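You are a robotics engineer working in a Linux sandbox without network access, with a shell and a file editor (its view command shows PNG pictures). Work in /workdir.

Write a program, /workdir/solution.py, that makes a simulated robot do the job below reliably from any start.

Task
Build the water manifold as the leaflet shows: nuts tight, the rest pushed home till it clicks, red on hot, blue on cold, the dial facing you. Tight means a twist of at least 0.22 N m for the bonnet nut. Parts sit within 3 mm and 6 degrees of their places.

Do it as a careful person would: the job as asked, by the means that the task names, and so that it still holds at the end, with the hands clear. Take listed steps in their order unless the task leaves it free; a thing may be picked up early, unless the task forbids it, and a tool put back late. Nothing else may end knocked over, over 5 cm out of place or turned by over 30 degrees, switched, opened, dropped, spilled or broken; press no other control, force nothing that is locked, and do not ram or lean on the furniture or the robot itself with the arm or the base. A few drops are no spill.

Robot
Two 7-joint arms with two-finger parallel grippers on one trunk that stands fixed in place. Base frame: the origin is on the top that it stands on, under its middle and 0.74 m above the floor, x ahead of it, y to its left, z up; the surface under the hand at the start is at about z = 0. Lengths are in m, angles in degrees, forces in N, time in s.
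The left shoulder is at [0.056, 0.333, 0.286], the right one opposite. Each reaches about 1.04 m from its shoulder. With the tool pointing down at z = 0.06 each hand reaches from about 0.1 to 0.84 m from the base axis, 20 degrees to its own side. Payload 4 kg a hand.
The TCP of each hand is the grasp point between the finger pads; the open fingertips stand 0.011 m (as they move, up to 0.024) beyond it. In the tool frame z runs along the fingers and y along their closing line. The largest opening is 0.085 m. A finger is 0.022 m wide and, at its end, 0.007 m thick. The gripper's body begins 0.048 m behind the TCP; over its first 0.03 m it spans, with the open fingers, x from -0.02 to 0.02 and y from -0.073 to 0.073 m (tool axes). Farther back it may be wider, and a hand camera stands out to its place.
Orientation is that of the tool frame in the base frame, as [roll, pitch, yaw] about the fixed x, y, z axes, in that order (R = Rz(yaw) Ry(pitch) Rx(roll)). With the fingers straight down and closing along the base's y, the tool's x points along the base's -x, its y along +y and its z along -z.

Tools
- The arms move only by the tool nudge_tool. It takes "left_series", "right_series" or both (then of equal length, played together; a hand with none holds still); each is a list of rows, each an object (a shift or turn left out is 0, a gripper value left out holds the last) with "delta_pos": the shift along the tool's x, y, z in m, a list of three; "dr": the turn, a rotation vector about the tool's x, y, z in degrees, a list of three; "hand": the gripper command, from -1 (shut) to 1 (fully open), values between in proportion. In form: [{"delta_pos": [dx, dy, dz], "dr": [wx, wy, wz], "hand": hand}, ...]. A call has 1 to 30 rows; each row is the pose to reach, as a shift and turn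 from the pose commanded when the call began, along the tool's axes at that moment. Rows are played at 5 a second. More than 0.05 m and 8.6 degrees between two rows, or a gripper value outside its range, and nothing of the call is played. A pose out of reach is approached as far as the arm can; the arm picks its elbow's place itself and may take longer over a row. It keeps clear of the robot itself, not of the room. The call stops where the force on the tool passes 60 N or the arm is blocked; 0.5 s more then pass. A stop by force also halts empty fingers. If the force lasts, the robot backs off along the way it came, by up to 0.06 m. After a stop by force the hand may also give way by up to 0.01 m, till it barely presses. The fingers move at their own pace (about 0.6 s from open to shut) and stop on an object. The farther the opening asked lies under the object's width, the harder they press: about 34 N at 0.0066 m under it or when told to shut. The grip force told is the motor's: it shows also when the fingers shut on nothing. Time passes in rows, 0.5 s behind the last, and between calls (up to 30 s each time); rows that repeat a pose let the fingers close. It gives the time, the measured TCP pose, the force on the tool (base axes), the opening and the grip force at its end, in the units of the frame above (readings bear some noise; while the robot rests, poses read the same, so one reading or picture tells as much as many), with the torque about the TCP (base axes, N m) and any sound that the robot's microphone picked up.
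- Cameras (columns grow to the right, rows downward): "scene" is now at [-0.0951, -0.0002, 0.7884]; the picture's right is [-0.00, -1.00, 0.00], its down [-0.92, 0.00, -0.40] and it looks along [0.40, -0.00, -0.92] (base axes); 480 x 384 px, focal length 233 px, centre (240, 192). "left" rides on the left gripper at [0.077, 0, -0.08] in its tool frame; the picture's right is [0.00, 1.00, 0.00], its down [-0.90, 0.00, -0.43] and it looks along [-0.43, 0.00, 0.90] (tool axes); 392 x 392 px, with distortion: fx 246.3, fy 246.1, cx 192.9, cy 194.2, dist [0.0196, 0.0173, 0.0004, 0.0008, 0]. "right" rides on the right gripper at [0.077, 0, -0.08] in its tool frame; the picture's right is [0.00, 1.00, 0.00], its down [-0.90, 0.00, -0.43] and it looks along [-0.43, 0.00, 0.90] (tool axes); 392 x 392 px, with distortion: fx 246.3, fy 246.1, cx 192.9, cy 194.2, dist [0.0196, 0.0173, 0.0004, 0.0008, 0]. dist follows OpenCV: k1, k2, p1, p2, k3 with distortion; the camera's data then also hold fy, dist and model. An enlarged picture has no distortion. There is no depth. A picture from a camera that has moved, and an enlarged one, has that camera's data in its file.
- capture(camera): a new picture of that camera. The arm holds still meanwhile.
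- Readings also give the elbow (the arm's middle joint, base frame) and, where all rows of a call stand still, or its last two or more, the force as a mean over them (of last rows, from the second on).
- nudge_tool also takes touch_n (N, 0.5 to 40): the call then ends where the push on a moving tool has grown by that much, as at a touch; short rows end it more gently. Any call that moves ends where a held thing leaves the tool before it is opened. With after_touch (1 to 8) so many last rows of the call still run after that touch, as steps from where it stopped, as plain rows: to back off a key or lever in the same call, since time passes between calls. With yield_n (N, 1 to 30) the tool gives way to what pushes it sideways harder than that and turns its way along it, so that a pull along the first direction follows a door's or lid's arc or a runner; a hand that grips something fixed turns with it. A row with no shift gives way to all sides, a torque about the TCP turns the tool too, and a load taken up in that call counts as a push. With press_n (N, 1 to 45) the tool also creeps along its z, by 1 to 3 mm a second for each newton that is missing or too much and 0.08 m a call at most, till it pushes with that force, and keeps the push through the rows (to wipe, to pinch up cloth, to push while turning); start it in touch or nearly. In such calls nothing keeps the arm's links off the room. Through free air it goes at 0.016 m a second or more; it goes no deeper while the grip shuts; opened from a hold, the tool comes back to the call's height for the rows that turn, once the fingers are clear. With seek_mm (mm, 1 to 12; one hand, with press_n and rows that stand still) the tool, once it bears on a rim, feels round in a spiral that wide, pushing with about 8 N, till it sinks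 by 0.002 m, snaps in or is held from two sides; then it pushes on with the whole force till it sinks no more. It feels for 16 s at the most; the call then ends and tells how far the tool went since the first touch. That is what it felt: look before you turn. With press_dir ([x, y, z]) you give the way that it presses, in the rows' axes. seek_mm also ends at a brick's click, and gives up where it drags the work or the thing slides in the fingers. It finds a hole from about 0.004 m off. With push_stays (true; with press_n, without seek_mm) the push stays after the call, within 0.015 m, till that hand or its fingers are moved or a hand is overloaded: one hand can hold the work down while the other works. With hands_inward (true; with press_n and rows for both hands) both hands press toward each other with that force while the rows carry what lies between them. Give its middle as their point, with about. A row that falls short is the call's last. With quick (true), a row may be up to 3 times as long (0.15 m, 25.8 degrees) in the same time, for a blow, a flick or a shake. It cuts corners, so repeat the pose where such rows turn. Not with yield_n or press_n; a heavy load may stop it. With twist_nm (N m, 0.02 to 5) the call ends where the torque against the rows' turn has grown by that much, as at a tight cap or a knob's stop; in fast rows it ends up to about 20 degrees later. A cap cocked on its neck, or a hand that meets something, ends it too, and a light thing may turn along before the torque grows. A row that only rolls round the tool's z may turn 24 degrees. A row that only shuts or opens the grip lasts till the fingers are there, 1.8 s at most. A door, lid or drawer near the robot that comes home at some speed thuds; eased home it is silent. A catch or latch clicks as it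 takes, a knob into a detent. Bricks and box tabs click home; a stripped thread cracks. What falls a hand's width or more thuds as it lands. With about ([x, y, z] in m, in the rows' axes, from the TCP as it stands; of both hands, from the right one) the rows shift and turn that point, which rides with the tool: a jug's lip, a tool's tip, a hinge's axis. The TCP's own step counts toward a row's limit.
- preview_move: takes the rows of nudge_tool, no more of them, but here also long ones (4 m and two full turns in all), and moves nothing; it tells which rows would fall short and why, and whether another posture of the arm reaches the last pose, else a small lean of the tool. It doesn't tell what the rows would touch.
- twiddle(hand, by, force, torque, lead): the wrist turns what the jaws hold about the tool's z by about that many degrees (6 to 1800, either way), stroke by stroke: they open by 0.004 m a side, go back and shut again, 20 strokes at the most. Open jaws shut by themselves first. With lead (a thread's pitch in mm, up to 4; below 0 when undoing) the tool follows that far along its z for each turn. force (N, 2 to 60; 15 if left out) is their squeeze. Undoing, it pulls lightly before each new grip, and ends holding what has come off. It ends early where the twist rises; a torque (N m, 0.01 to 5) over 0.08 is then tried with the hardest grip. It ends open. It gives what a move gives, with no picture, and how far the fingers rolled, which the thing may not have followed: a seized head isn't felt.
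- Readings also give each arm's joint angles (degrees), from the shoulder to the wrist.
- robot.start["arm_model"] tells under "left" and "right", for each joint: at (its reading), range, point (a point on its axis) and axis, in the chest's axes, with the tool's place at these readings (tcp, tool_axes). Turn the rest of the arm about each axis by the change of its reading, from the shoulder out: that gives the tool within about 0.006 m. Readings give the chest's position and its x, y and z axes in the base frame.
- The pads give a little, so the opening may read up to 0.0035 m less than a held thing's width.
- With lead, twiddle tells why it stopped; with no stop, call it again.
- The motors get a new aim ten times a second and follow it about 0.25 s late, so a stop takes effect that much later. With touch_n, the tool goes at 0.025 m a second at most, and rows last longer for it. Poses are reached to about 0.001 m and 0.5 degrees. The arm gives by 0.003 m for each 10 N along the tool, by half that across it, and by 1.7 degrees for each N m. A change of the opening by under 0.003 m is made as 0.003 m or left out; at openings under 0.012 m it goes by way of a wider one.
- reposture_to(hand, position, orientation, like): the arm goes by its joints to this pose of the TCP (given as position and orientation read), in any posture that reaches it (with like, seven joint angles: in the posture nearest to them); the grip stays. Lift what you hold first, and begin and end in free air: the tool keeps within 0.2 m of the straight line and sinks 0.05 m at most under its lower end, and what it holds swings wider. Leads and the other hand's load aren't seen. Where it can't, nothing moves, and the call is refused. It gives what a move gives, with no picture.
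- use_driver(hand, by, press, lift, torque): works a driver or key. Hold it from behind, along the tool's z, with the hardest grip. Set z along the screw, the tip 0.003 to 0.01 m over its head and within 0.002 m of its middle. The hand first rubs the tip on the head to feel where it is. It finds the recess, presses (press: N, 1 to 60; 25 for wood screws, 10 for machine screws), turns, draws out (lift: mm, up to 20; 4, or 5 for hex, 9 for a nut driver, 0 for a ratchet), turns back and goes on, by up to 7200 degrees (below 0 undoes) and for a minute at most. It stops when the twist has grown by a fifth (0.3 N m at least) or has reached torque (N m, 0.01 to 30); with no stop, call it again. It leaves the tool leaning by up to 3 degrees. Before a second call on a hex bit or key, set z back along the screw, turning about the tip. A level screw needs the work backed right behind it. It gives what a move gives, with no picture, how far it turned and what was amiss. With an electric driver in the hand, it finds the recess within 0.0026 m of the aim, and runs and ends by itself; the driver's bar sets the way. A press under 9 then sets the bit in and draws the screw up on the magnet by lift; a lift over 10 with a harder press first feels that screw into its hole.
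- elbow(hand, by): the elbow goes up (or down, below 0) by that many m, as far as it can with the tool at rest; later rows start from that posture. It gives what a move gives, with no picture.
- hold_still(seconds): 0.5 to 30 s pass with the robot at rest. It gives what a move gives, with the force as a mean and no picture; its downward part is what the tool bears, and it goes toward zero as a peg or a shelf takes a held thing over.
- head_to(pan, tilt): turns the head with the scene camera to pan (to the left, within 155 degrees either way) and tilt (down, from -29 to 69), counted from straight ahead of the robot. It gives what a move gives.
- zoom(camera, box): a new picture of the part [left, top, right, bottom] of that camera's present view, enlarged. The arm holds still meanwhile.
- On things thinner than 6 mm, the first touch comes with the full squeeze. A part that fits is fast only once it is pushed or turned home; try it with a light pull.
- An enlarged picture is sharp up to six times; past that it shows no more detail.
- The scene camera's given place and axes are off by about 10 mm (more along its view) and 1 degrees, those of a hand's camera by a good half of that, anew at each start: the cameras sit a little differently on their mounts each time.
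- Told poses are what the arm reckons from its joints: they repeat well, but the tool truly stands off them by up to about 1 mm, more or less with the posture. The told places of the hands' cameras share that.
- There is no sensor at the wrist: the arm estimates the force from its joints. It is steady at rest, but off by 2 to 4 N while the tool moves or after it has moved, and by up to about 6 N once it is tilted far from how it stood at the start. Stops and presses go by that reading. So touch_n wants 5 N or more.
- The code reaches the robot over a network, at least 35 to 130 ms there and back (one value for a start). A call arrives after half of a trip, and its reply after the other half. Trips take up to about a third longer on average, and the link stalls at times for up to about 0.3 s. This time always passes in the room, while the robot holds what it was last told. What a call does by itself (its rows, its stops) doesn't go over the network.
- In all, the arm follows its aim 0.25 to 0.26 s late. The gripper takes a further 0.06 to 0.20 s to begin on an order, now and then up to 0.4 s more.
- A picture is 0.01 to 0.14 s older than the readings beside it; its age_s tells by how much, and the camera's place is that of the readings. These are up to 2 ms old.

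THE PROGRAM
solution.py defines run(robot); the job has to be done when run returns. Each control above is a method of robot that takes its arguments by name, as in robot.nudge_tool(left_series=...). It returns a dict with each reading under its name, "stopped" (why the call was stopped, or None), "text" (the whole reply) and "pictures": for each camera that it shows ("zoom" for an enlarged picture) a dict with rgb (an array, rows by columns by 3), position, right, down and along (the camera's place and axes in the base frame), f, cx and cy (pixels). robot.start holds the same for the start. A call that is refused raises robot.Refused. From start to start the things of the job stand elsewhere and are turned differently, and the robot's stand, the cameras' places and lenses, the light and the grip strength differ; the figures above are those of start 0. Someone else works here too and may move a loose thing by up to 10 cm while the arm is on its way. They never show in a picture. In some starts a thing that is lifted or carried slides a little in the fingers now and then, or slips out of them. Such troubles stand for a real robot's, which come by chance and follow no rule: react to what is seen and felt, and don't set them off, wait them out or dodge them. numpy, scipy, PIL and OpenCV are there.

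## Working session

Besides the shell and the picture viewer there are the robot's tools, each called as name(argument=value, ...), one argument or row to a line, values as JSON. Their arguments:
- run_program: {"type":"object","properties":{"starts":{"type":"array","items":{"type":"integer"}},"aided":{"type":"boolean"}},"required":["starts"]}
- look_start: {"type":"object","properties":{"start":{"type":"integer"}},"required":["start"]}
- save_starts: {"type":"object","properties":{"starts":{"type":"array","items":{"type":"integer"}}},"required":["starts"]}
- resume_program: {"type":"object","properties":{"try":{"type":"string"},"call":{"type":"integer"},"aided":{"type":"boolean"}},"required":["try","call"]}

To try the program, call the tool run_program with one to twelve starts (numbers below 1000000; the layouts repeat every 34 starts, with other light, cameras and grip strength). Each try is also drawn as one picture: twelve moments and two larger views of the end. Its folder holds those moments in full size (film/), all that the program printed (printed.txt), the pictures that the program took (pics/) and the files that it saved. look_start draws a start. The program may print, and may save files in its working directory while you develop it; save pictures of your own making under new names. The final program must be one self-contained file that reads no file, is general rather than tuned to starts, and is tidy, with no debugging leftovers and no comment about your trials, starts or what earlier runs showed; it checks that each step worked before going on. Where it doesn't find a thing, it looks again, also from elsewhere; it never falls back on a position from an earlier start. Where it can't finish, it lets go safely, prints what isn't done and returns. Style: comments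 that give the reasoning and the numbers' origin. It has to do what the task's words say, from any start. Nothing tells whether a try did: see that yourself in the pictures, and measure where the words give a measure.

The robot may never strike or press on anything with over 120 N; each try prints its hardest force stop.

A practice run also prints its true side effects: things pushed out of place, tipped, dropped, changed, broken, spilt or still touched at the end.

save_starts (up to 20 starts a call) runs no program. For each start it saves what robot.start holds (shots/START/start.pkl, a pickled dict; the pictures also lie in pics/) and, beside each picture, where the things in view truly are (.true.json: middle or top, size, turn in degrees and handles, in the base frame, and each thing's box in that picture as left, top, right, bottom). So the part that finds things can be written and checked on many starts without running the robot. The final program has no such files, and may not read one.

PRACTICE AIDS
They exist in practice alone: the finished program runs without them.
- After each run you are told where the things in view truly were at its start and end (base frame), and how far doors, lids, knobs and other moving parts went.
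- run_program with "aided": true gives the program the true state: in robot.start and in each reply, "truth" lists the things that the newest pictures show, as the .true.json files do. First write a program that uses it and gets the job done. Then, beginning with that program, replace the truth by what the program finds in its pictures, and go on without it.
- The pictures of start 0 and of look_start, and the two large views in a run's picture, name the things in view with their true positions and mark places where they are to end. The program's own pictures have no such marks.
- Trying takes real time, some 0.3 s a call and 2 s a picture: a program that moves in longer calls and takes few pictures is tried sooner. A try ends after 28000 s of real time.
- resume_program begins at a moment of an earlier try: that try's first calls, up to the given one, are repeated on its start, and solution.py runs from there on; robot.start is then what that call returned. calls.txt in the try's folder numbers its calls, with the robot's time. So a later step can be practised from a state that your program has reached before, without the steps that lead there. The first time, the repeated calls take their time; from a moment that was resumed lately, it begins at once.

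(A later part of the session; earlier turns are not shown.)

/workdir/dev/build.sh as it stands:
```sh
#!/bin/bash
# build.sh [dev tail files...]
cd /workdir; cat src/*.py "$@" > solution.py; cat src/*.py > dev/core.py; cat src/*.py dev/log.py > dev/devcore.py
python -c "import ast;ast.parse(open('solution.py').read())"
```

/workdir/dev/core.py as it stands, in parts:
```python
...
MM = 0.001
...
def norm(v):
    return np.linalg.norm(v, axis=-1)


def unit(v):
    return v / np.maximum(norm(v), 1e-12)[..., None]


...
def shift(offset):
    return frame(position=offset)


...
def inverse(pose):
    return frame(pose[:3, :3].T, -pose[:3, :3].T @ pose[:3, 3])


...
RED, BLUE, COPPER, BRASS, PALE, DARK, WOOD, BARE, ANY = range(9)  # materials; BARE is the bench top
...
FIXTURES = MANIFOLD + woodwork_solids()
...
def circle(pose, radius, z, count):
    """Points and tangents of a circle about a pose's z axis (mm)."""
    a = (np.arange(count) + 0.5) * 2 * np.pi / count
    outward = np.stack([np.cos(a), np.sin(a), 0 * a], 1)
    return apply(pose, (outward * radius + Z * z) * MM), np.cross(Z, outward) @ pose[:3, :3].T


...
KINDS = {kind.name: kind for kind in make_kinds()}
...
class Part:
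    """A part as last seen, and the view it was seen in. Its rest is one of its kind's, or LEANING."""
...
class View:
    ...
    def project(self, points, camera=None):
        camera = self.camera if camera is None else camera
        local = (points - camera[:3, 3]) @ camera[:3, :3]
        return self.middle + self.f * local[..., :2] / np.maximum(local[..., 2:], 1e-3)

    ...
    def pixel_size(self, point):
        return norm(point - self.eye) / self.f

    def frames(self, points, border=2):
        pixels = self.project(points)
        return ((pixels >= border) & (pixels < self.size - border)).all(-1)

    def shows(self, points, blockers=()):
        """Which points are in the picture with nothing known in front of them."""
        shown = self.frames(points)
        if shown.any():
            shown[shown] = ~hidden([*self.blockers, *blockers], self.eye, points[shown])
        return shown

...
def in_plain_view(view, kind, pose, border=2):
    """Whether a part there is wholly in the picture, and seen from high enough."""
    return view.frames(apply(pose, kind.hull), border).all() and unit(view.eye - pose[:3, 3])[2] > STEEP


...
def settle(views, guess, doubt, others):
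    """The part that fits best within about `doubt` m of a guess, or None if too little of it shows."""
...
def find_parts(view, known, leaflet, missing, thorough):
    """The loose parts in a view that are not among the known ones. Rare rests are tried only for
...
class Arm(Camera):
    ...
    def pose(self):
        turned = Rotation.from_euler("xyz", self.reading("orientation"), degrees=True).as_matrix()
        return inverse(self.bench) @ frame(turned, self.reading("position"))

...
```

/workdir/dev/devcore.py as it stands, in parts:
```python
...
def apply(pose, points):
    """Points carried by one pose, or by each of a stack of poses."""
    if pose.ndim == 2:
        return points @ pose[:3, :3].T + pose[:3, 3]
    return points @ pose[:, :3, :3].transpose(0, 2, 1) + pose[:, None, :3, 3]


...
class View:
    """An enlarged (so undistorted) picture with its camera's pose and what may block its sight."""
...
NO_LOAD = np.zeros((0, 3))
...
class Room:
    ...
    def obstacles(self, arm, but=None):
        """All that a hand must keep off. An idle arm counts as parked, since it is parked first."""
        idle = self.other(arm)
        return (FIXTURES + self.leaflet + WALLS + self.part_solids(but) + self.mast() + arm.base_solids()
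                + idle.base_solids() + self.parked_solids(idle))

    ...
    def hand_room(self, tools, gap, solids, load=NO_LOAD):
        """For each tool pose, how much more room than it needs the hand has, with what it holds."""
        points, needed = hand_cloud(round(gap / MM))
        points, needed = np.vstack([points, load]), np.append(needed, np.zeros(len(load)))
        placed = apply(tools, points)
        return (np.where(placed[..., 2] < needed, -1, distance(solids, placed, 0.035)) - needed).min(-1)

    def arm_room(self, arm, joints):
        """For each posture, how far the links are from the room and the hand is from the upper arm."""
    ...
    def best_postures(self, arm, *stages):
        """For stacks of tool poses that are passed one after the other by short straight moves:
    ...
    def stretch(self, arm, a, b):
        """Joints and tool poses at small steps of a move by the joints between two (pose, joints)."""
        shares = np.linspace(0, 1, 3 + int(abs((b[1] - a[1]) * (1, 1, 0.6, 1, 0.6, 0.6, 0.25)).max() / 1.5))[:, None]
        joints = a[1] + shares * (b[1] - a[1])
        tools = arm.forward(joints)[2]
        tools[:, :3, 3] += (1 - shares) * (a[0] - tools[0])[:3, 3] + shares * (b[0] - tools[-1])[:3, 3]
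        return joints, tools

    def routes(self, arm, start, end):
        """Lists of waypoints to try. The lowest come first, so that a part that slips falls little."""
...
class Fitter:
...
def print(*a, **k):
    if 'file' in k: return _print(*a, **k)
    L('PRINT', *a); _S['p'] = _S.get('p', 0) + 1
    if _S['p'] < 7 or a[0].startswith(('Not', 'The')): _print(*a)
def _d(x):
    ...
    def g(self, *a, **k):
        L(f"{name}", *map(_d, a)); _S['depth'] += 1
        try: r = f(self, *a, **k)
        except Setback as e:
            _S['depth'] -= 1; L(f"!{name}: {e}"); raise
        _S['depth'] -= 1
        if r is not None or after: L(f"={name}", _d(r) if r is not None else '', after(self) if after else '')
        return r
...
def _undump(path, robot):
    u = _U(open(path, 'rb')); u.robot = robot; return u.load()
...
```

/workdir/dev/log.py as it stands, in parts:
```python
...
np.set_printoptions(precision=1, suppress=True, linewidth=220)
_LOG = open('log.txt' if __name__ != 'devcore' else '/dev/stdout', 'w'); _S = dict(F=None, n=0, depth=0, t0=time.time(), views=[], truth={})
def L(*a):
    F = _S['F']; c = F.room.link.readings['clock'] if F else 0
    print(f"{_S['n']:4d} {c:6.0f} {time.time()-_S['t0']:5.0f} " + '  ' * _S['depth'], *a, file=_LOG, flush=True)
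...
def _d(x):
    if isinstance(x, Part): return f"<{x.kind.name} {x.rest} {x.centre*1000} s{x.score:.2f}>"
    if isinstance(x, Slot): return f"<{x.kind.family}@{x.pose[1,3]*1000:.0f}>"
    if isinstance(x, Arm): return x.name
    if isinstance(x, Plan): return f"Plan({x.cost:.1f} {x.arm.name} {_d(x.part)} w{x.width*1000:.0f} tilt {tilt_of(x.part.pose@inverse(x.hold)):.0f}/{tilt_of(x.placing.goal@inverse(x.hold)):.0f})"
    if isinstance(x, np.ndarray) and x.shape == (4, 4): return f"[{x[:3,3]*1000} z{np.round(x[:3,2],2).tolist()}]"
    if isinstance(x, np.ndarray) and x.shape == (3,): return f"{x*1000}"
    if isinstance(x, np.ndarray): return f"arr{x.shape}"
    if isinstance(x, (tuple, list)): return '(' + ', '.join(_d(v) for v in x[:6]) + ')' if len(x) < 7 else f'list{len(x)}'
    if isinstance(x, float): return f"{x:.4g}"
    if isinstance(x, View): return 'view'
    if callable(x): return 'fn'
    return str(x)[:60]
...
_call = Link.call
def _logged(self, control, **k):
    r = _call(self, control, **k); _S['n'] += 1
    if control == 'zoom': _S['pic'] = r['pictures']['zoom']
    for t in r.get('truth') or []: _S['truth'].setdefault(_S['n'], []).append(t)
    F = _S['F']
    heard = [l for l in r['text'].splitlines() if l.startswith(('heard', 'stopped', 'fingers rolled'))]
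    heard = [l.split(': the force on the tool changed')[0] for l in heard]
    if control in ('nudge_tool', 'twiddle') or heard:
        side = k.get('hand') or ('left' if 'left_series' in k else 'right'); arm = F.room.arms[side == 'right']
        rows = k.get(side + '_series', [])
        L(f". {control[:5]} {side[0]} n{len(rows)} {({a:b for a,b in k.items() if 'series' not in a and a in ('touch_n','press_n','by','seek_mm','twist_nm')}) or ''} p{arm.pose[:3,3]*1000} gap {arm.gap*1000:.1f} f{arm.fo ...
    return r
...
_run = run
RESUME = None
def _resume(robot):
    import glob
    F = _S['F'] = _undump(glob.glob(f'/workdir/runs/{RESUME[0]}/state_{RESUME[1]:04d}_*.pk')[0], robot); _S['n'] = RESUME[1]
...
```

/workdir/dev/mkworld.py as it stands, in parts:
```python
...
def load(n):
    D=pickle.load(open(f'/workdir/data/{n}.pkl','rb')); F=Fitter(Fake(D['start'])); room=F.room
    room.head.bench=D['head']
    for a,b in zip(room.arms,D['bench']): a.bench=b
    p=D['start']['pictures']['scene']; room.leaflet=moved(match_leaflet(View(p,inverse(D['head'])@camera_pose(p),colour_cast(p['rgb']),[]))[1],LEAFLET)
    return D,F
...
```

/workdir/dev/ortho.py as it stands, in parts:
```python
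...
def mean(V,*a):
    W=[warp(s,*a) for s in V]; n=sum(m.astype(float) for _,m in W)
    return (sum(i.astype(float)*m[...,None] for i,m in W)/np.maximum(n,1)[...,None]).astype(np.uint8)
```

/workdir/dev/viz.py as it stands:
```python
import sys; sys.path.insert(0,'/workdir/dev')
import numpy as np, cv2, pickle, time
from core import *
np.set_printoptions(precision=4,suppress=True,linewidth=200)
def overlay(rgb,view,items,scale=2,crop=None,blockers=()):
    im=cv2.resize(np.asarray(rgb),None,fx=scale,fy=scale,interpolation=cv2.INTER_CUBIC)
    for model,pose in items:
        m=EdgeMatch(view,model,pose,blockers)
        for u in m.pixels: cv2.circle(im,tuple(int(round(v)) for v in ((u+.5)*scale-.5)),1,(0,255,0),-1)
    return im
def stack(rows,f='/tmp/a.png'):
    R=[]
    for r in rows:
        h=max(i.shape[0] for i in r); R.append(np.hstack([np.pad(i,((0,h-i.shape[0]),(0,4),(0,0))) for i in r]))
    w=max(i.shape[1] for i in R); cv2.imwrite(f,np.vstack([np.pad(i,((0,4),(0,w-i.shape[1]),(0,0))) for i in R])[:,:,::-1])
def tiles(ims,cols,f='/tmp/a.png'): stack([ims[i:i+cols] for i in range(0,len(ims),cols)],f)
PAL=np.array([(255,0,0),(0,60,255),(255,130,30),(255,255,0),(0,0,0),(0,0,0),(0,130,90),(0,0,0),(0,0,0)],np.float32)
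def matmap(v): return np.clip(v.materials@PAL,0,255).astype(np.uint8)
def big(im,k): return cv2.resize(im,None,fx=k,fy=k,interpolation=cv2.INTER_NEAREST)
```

View /tmp/a.png

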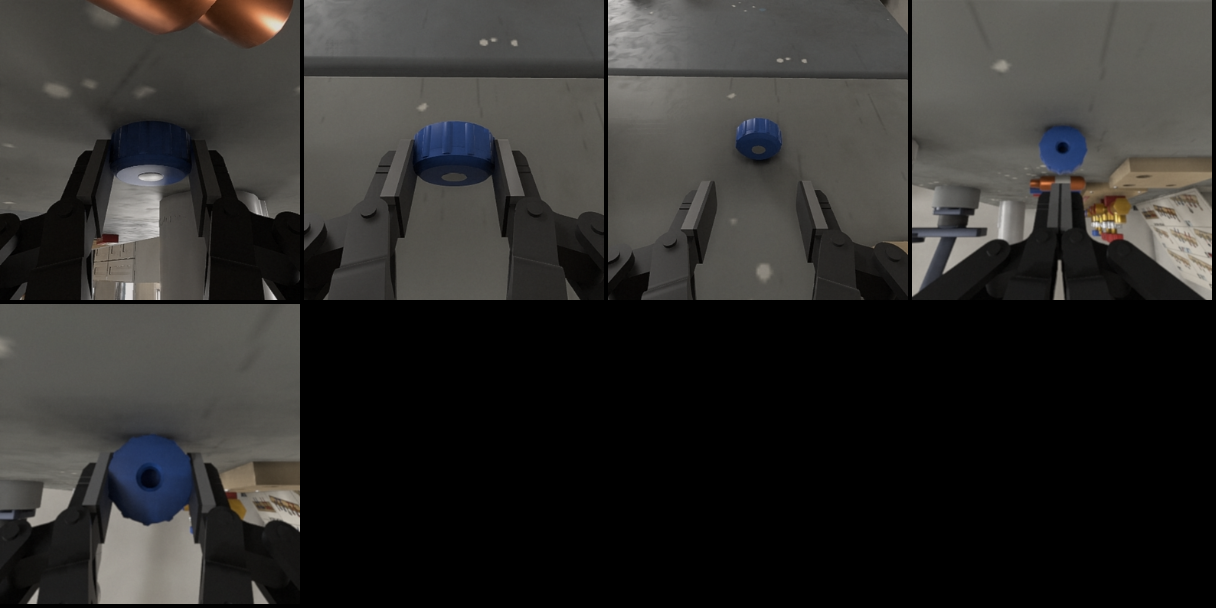

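```bash
cd /workdir && python - <<'EOF'
s=open('/workdir/dev/log.py').read()
s=s.replace("    r = _call(self, control, **k); _S['n'] += 1","""    if time.time() - _S['t0'] > LIMIT: raise TimeoutError('dev limit')
    try: r = _call(self, control, **k)
    except Setback:
        _S['n'] += 1; L('REFUSED', k, 'from', self.readings[k['hand'] + '_joint angles'] if 'hand' in k else ''); raise
    _S['n'] += 1""")
s=s.replace("RESUME = None\n","RESUME = None\nLIMIT = 1700\n")
s=s.replace("    if isinstance(x, Arm): return x.name\n","    if isinstance(x, (Arm, Kind)): return x.name\n")
open('/workdir/dev/log.py','w').write(s)
EOF
dev/build.sh dev/log.py; rm runs/020_start2/state_0[6-9]* runs/020_start2/state_[1-9]*; f=runs/020_start1/log.txt;  n=$(grep -n "did not get hold" $f | head -1 | cut -d: -f1); sed -n "$((n-9)),$((n+6))p" $f | cut -c1-170; f=runs/020_start0/log.txt; n=$(grep -n "next_move (<arrester@-200\|next_move (<arrester@200>)" $f | head -1 | cut -d: -f1); tail -n +$n $f | grep "nudge\|=next\|judge\|PRINT" | grep -v genexpr | cut -c13-170; ls runs/020_start0/*fail*
```

```text
 237    931   540  pick Plan(0.6 left <red valve wheel upright [-289.8  -65.5    9.5] s0.88> w40 tilt 15/15)
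 237    931   540    travel left [[-267.7  -65.5   94.9] z[-0.26, -0.0, -0.97]] arr(7,) arr(0, 3)
 239    934   542    . view left pick
 240    935   543    . nudge l n3  p[-267.2  -66.1   95.2] gap 55.7 f[-1.3  0.8  0.1]
 241    939   544    . nudge l n17 {'touch_n': 8} p[-287.   -66.4   27.5] gap 55.7 f[-0.7  0.7 -0.6]
 242    941   544    . nudge l n2  p[-287.   -66.4   27.5] gap 0.0 f[-0.7  0.7 -0.6]
 243    942   545    . nudge l n2  p[-286.9  -66.4   27.4] gap 56.1 f[-0.7  0.6 -0.5]
 244    944   546    . nudge l n6  p[-268.2  -65.7   94.8] gap 56.1 f[-1.   0.  -0.8]
 245    944   546    . view left pick
 245    944   546  !pick: the fingers did not get hold of a red valve wheel
 245    944   546  PRINT Setback: the fingers did not get hold of a red valve wheel.
 245    944   546  take_stock (<<run_path>.Kind object at 0x7fb999dba5d0>, <<run_path>.Kind object at 0x7fb999d33ce0>, <<run_path>.Kind object at 0x7fb999d33ce0>)
 245    944   546  =take_stock  missing []
 245    944   546  next_move (<wheel@68>, <wheel@-68>, <wheel@-135>)
 245    944   547  =next_move (Plan(1.3 left <red valve wheel upright [-263.7 -137.7    9.5] s0.82> w40 tilt 30/30), <wheel@68>) 
 245    944   547  pick Plan(1.3 left <red valve wheel upright [-263.7 -137.7    9.5] s0.82> w40 tilt 30/30)
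  744  =next_move (Plan(4.9 right <hammer arrester lying [  85.3 -217.1   13. ] s0.82> w26 tilt 21/75), <arrester@-200>) 
  754    . nudge r n3  p[ 101.5 -183.8   99.3] gap 42.3 f[ 1.3 -0.  -1.6]
  755    . nudge r n17 {'touch_n': 8} p[  90.1 -205.8   33.9] gap 42.3 f[1.1 1.  0. ]
  756    . nudge r n2  p[  90.  -205.7   33.8] gap 25.9 f[ 0.6  1.2 -1.1]
  756      judge settle hammer arrester moved [ 0.8 -0.2  0. ] turned [-0.1  0.   0. ] score 0.68 seen 1.00
  757    . nudge r n6  p[ 101.9 -183.5  110.9] gap 25.9 f[ 1.3 -0.9 -2.3]
  762          judge measure_hold hammer arrester moved [-0. -0. -0.] turned [0. 0. 0.] score 0.43 seen 1.00
  763      . nudge r n5 {'touch_n': 8} p[  12.5 -219.2  141.7] gap 25.9 f[ 0.2 -0.5 -2.5]
  765      . nudge r n15 {'touch_n': 10} p[  11.8 -219.7  123.3] gap 25.9 f[-0.2 -1.2 -3.1]
  766      . nudge r n15 {'touch_n': 20} p[  11.5 -219.2  121.5] gap 25.9 f[ 0.9 -1.9 -2.2] heard: snap stopped in row 12 (right hand)
  767      . nudge r n2  p[  11.6 -219.2  121.6] gap 34.7 f[ 0.4 -2.4 -3.1]
  767      . nudge r n8  p[  44.6 -278.1  140.2] gap 34.7 f[ 0.9 -0.8 -2.6]
  777  =next_move (Plan(1.5 right <pressure gauge face down [ 107.  -333.3   11. ] s0.78> w50 tilt 0/0), None) 
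  782    . nudge r n3  p[ 114.5 -352.    93.7] gap 65.5 f[ 0.5 -0.8 -1.7]
  784    . nudge r n16 {'touch_n': 8} p[ 114.7 -351.3   24.3] gap 66.1 f[3.3 1.2 0.2]
  785    . nudge r n2  p[ 116.  -352.2   24.7] gap 49.3 f[3.2 1.2 3. ]
  785      judge settle pressure gauge moved [0.1 1.  0. ] turned [-0.2  0.   0. ] score 0.52 seen 0.65
  786    . nudge r n6  p[ 111.2 -351.4  104.9] gap 49.3 f[ 0.2 -0.2 -1.7]
  790        judge measure_hold pressure gauge moved [-0. -0. -0.] turned [0. 0. 0.] score 0.59 seen 0.65
  791      . nudge r n3  p[ 162.3 -291.7  109.2] gap 49.3 f[-1.2 -1.  -1.8]
  792        judge measure_hold pressure gauge moved [0. 0. 0.] turned [0. 0. 0.] score 0.62 seen 0.63
  794    . nudge r n15 {'touch_n': 8} p[ 164.2 -292.3   31.8] gap 49.3 f[ 0.1  0.4 -1.2]
  796    . nudge r n9 {'touch_n': 8} p[ 164.1 -292.3   25.1] gap 49.3 f[ 1.7 -0.3 -1.6]
  796      . nudge r n2  p[ 164.2 -292.3   25.1] gap 58.4 f[ 0.5  0.4 -1.7]
  797      . nudge r n8  p[ 164.  -292.5   95.5] gap 58.4 f[ 0.2 -0.8 -0.1]
  800  =next_move (Plan(4.8 right <pressure gauge face down [ 178.9 -279.1   11. ] s0.70> w50 tilt 45/46), <gauge@-3>) 
  807    . nudge r n3  p[ 121.7 -331.9   74.3] gap 66.5 f[-1.1 -1.6 -1.4]
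  808    . nudge r n16 {'touch_n': 8} p[ 156.5 -297.4   25.2] gap 66.5 f[-0.5 -1.1 -1.3]
  809    . nudge r n2  p[ 156.5 -297.4   25.4] gap 49.3 f[-0.3 -0.9 -1.2]
  809      judge settle pressure gauge moved [-0.1  0.8  0. ] turned [ 0.2  0.  -0. ] score 0.76 seen 1.00
  810    . nudge r n6  p[ 121.9 -333.2   86.9] gap 49.3 f[-1.  -3.  -2.1]
  818          judge measure_hold pressure gauge moved [ 0.  0. -0.] turned [0. 0. 0.] score 0.73 seen 1.00
  819      . nudge r n5 {'touch_n': 8} p[ 14.9  -3.4 154.1] gap 49.3 f[ 0.7  0.3 -2.3]
  821      . nudge r n15 {'touch_n': 10} p[ 14.6  -4.4 136.7] gap 49.3 f[0.9 1.5 1.1]
  823      . nudge r n15 {'touch_n': 20} p[ 15.2  -4.7 135.1] gap 49.3 f[ 1.7  2.4 -0.6] heard: snap stopped in row 14 (right hand)
  823      . nudge r n2  p[ 15.3  -4.7 135. ] gap 58.4 f[ 2.2  1.2 -1.5]
  824      . nudge r n8  p[ 64.9 -12.1 183.8] gap 58.4 f[ 1.2  0.8 -2.4]
  826  PRINT The manifold is built.
runs/020_start0/state_0163_fail.pk
```

```bash
cd /workdir && cat > dev/st.py <<'EOF'
import sys,glob; sys.path.insert(0,'/workdir/dev')
import devcore
from devcore import *
from devcore import _undump,_S,_d
class Fake: Refused=Exception
def state(run,n,tag='*',log=False):
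    F=_undump(sorted(glob.glob(f'/workdir/runs/{run}/state_{n:04d}_{tag}.pk'))[-1],Fake()); _S['F']=F
    if not log: devcore.L=lambda *a:0
    return F
def views(run): return pickle.load(open(f'/workdir/runs/{run}/views.pkl','rb'))
def mkview(d): return View(d['pic'],d['camera'],d['cast'],d['blockers'])
def explain(F,arm,goal,joints,load,top=12):
    room=F.room; solids=room.obstacles(arm)
    print('from',arm.joints,_d(arm.pose),'to',joints,_d(goal))
    for i,route in enumerate(room.routes(arm,(arm.pose,arm.joints),(goal,joints))):
        if i>=top: break
        P,T=map(np.concatenate,zip(*(room.stretch(arm,a,b) for a,b in zip(route,route[1:]))))
        h=room.hand_room(T,arm.gap,solids,load); a=room.arm_room(arm,P)
        print(i,len(route),f'hand {h.min()*1000:.0f} at {T[h.argmin(),:3,3]*1000} ends {h[[0,-1]]*1000} arm {a.min()*1000:.0f} at {T[a.argmin(),:3,3]*1000} ends {a[[0,-1]]*1000}')
EOF
grep -B6 -A3 "no free route" runs/020_start0/log.txt | head -8 | cut -c1-170; python - <<'EOF'
import sys; sys.path.insert(0,'/workdir/dev')
from st import *
F=state('020_start0',163,'fail'); arm,goal=F.room.failures[-1]; j,c=F.room.best_postures(arm,goal[None])
explain(F,arm,goal,j[0],apply(F.held.hold,F.held.part.kind.hull) if F.held else NO_LOAD,7)
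print([ (_d(p),j) for p,j in arm.trail[-3:]])
D=views('020_start0'); g=[t for n,ts in sorted(D['truth'].items()) for t in ts if 'gauge' in t['name']]; print(g[0]); print(g[-1])
EOF
```

```text
from [  2.2 -11.8   0.9  34.5   2.   35.5  89.1] [[ -17.6  284.2 1151.4] z[0.85, -0.0, 0.53]] to [  85.3   37.4    0.    98.6  -10.1   30.2 -152.2] [[-296.8 -264.6   95.1] z[-0.07, -0.25, -0.97]]
0 2 hand -3 at [-247.4 -297.   138.9] ends [23.   9.6] arm 55 at [-296.8 -264.6   95.1] ends [58.  54.7]
1 3 hand -2 at [-264.4 -285.6  153.3] ends [23.   9.6] arm 55 at [-296.8 -264.6   95.1] ends [58.  54.7]
2 3 hand -0 at [-264.5 -284.   182.8] ends [23.   9.6] arm 55 at [-296.8 -264.6   95.1] ends [58.  54.7]
3 3 hand 1 at [-297.5 -266.9  133.1] ends [23.   9.6] arm 55 at [-296.8 -264.6   95.1] ends [58.  54.7]
4 3 hand -2 at [-298.1 -269.6  166.1] ends [23.   9.6] arm 55 at [-296.8 -264.6   95.1] ends [58.  54.7]Traceback (most recent call last):
  File "<stdin>", line 4, in <module>
  File "/workdir/dev/st.py", line 19, in explain
    print(i,len(route),f'hand {h.min()*1000:.0f} at {T[h.argmin(),:3,3]*1000} ends {h[[0,-1]]*1000} arm {a.min()*1000:.0f} at {T[a.argmin(),:3,3]*1000} ends {a[[0,-1]]*1000}')
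    ~~~~~^^^^^^^^^^^^^^^^^^^^^^^^^^^^^^^^^^^^^^^^^^^^^^^^^^^^^^^^^^^^^^^^^^^^^^^^^^^^^^^^^^^^^^^^^^^^^^^^^^^^^^^^^^^^^^^^^^^^^^^^^^^^^^^^^^^^^^^^^^^^^^^^^^^^^^^^^^^^^^^^^^^^^^
  File "/workdir/dev/devcore.py", line 2187, in print
    if _S['p'] < 7 or a[0].startswith(('Not', 'The')): _print(*a)
                      ^^^^^^^^^^^^^^^
AttributeError: 'int' object has no attribute 'startswith'
```

```bash
cd /workdir && sed -i "s|_LOG = open('log.txt' if __name__ != 'devcore' else '/dev/stdout', 'w')|_LOG = open('log.txt', 'w') if __name__ != 'devcore' else __import__('sys').stdout|" dev/log.py && sed -i 's/^class Fake/from builtins import print\nclass Fake/' dev/st.py && dev/build.sh dev/log.py && python - <<'EOF'
import sys; sys.path.insert(0,'/workdir/dev')
from st import *
from viz import tiles
R=[]
for run in ('020_start0','020_start1','020_start2'):
    D=views(run); B=inverse(D['bench'][0])
    W=[(t['name'],apply(B,np.array(t['centre']))) for n,ts in D['truth'].items() if n<60 for t in ts if 'wheel' in t['name']]
    W=list({(k,tuple(np.round(p,2))):(k,p) for k,p in W}.values())
    for d in D['views']:
        if d['n']>(130 if run[-1]!='2' else 480): break
        v=None
        for k,p in W:
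            v=v or mkview(d); K=KINDS[k]; pose=shift((*p[:2],0))
            if not in_plain_view(v,K,pose) or not v.shows(apply(pose,K.hull),FIXTURES).mean()>.8: continue
            fit=settle([v],Part(K,pose,'upright'),3*MM,[]); inv=settle([v],Part(K,pose@K.rests['inverted'],'inverted'),3*MM,[])
            if not fit or not inv or max(fit.score,inv.score)<.45: continue
            def li(r): 
                px=np.rint(v.project(circle(fit.pose,r,19,12)[0])).astype(int); return v.colours[px[:,1],px[:,0],0].mean()
            R.append((li(2.5)-li(11),fit.score,inv.score,v.pixel_size(p)*1000,k[0],run[-1],d['n']))
R.sort(); print(len(R)); 
for r in R[:6]+R[-2:]+sorted(R,key=lambda r:r[1]-r[2])[:6]: print(np.round(r[:4],2).tolist(),r[4:])
f=open('/workdir/runs/020_start2/log.txt').read().splitlines()
print([l[:150] for l in f if '=next_move' in l and 'cartridge' in l])
EOF
```

```text
64
[-0.06, 0.12, 0.81, 0.92] ('r', '1', 10)
[-0.01, 0.18, 0.76, 1.36] ('r', '2', 29)
[-0.0, 0.35, 0.77, 1.29] ('r', '2', 13)
[0.32, 0.81, 0.79, 0.9] ('r', '1', 74)
[0.36, 0.79, 0.79, 0.87] ('r', '1', 79)
[0.37, 0.77, 0.69, 1.22] ('b', '2', 65)
[0.77, 0.86, 0.71, 0.49] ('r', '1', 85)
[0.77, 0.84, 0.57, 0.37] ('r', '2', 468)
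[-0.06, 0.12, 0.81, 0.92] ('r', '1', 10)
[-0.01, 0.18, 0.76, 1.36] ('r', '2', 29)
[-0.0, 0.35, 0.77, 1.29] ('r', '2', 13)
[0.36, 0.79, 0.79, 0.87] ('r', '1', 79)
[0.39, 0.8, 0.79, 1.16] ('r', '1', 16)
[0.69, 0.83, 0.81, 1.72] ('r', '1', 7)
[' 235    710   349  =next_move (Plan(0.5 left <valve cartridge upright [-45.8 438.   26. ] s0.89> w14 tilt 15/15), <cartridge@135>) ', ' 283    842   420  =next_move (Plan(0.5 right <valve cartridge upright [-278.2  374.1   26. ] s0.71> w14 tilt 15/15), <cartridge@68>) ', ' 303    888   441  =next_move (Plan(0.5 left <valve cartridge upright [-120.7 -152.6   26. ] s0.55> w14 tilt 15/15), <cartridge@-68>) ', ' 322    926   459  =next_move (Plan(0.7 right <valve cartridge upright [-143.  -333.1   26. ] s0.70> w14 tilt 15/15), <cartridge@-135>) ']
```

```bash
cd /workdir && python - <<'EOF'
import sys; sys.path.insert(0,'/workdir/dev')
from st import *
from viz import tiles
def crop(d,p,w=0.06,size=150):
    v=mkview(d); u=v.project(p); h=w/v.pixel_size(p); M=np.float32([[size/2/h,0,size/2-u[0]*size/2/h],[0,size/2/h,size/2-u[1]*size/2/h]])
    return cv2.warpAffine(d['pic']['rgb'],M,(size,size),flags=cv2.INTER_CUBIC)
ims=[]
for run,ns in (('020_start1',(10,)),('020_start2',(29,13))):
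    D=views(run); B=inverse(D['bench'][0])
    W={tuple(np.round(apply(B,np.array(t['centre'])),3)) for n,ts in D['truth'].items() if n<60 for t in ts if 'red valve wheel' in t['name']}
    for d in D['views']:
        if d['n'] in ns: ims+=[crop(d,np.array(p)) for p in W if mkview(d).frames(np.array([p]))[0]][:2]
D=views('020_start2'); p=np.array([-.278,.374,.026]); K=KINDS['valve cartridge']
for d in D['views']:
    if d['n']>283: break
    v=mkview(d)
    if v.frames(p[None],15)[0] and v.shows(p[None])[0] and unit(v.eye-p)[2]>.4:
        f=settle([v],Part(K,shift(p*(1,1,0)),'upright'),3*MM,[]); print(d['n'],d['cam'],d['tag'],round(unit(v.eye-p)[2],2),f and round(f.score,2),end='; '); ims.append(crop(d,p))
tiles(ims[:16],8)
print([_d(np.array(q[1])[:3,3]) for q in [d for d in D['views'] if d['n']>70][0]['loose'] if 'cart' in q[0]])
EOF
```

```text
39 scene survey 0.93 0.83; 65 left look_closer 0.43 0.53; 92 right look_closer 0.78 0.71; 138 right look_closer 0.71 0.58; 263 scene survey 0.93 0.83; Traceback (most recent call last):
  File "<stdin>", line 20, in <module>
NameError: name '_d' is not defined. Did you mean: 'd'?
```

View /tmp/a.png

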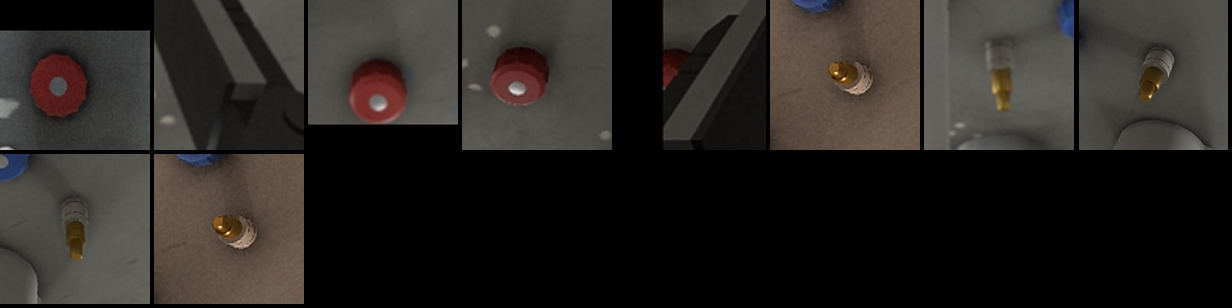

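```bash
cd /workdir && sed -i 's/^def views(run)/D_=_d\ndef views(run)/' dev/st.py && cat >> dev/st.py <<'EOF'
from viz import tiles,matmap
def crop(d,p,w=0.06,size=150,im=None):
    v=mkview(d); u=v.project(p); h=w/v.pixel_size(p); M=np.float32([[size/2/h,0,size/2-u[0]*size/2/h],[0,size/2/h,size/2-u[1]*size/2/h]])
    return cv2.warpAffine(d['pic']['rgb'] if im is None else im,M,(size,size),flags=cv2.INTER_CUBIC)
def parts(d): return [Part(KINDS[k],p,r,s) for k,p,r,s in d['loose']]+[Part(KINDS[k],p) for k,p in d['fitted']]
EOF
python - <<'EOF'
import sys; sys.path.insert(0,'/workdir/dev')
from st import *
D=views('020_start2'); p=np.array([-.278,.374,.04]); d=[d for d in D['views'] if d['n']==39][0]; v=mkview(d); print(d['cast'],v.project(p))
rg=devcore.resting_guesses
def spy(view,kind,rest,material,pixel):
    g=list(rg(view,kind,rest,material,pixel))
    if material==BRASS or norm(pixel-v.project(p))<20: print(kind.family,rest,pixel,[(x.centre*1000).round().tolist() for x in g])
    return g
devcore.resting_guesses=spy
print([D_(x) for x in find_parts(v,parts(d),d['leaflet'],list(KINDS.values()),False)])
u=v.project(p).astype(int); c=v.colours[u[1]-3:u[1]+4,u[0]-3:u[0]+4].reshape(-1,3); print(np.percentile(np.degrees(np.arctan2(c[:,2],c[:,1])),[10,50,90]),np.median(np.hypot(c[:,1],c[:,2])))
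tiles([d['pic']['rgb'],matmap(v)],2)
EOF
```

```text
[0.1717 0.1336] [230.5019 249.6812]
cartridge upright [237. 250.] [[-278.0, 373.0, 26.0]]
['<hammer arrester lying [-130.8786  302.715    13.    ] s0.80>', '<red pipe stub lying [-136.1841  203.1469   16.    ] s0.95>', '<blue valve wheel inverted [-201.8257  390.1303    9.5   ] s0.76>', '<blue pipe stub lying [-137.1695  247.1336   16.    ] s0.93>', '<valve cartridge upright [-277.618  372.786   26.   ] s0.83>', '<bonnet nut upright [-140.0762  436.681     7.5   ] s0.87>']
[71.9204 73.1372 78.4824] 0.7440557
```

View /tmp/a.png

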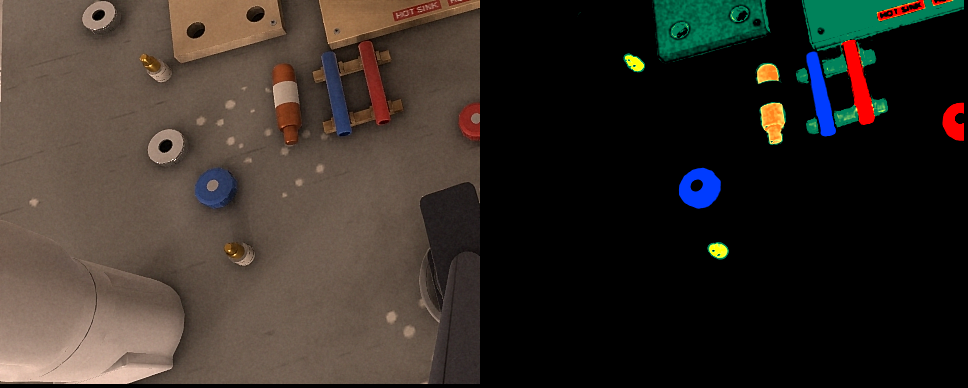

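```bash
cd /workdir && python - <<'EOF'
import sys; sys.path.insert(0,'/workdir/dev')
from st import *
D=views('020_start2'); K=KINDS['valve cartridge']; ims=[]
last=None
for d in D['views']:
    if d['n']>290: break
    c=[(np.round(q[1][:2,3]*1000).tolist(),round(float(q[3]),2)) for q in d['loose'] if 'cart' in q[0]]
    if len(c)!=last: print(d['n'],c); last=len(c)
for p in (np.array([-.1207,-.1526,.026]),np.array([-.143,-.333,.026])):
  for d in D['views']:
    if d['n']>283: break
    v=mkview(d)
    if d['n']>33 and v.frames(p[None],15)[0] and v.shows(p[None])[0] and unit(v.eye-p)[2]>.5:
        f=settle([v],Part(K,shift(p*(1,1,0)),'upright'),3*MM,[]); print(d['n'],d['cam'],round(unit(v.eye-p)[2],2),f and round(f.score,2),end='; '); ims+=[crop(d,p),crop(d,p,im=matmap(v))]
  print()
tiles(ims[:16],8)
EOF
```

```text
1 []
35 [([-121.0, -152.0], 0.9)]
38 [([-121.0, -152.0], 0.89), ([-46.0, 437.0], 0.8)]
42 [([-120.0, -152.0], 0.9), ([-46.0, 437.0], 0.85), ([-278.0, 373.0], 0.83)]
244 [([-121.0, -153.0], 0.8), ([-278.0, 374.0], 0.71)]
289 [([-121.0, -153.0], 0.55), ([-278.0, 374.0], 0.71), ([-143.0, -333.0], 0.7)]
34 scene 0.86 0.89; 35 scene 0.86 0.87; 38 scene 0.86 0.91; 260 scene 0.86 0.88; 264 scene 0.86 0.9; 265 scene 0.86 0.92; 273 right 0.64 0.55; 
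42 right 0.71 0.58; 104 right 0.58 0.57; 148 right 0.65 0.61; 273 right 0.61 0.58; 283 right 0.59 0.69; 
```

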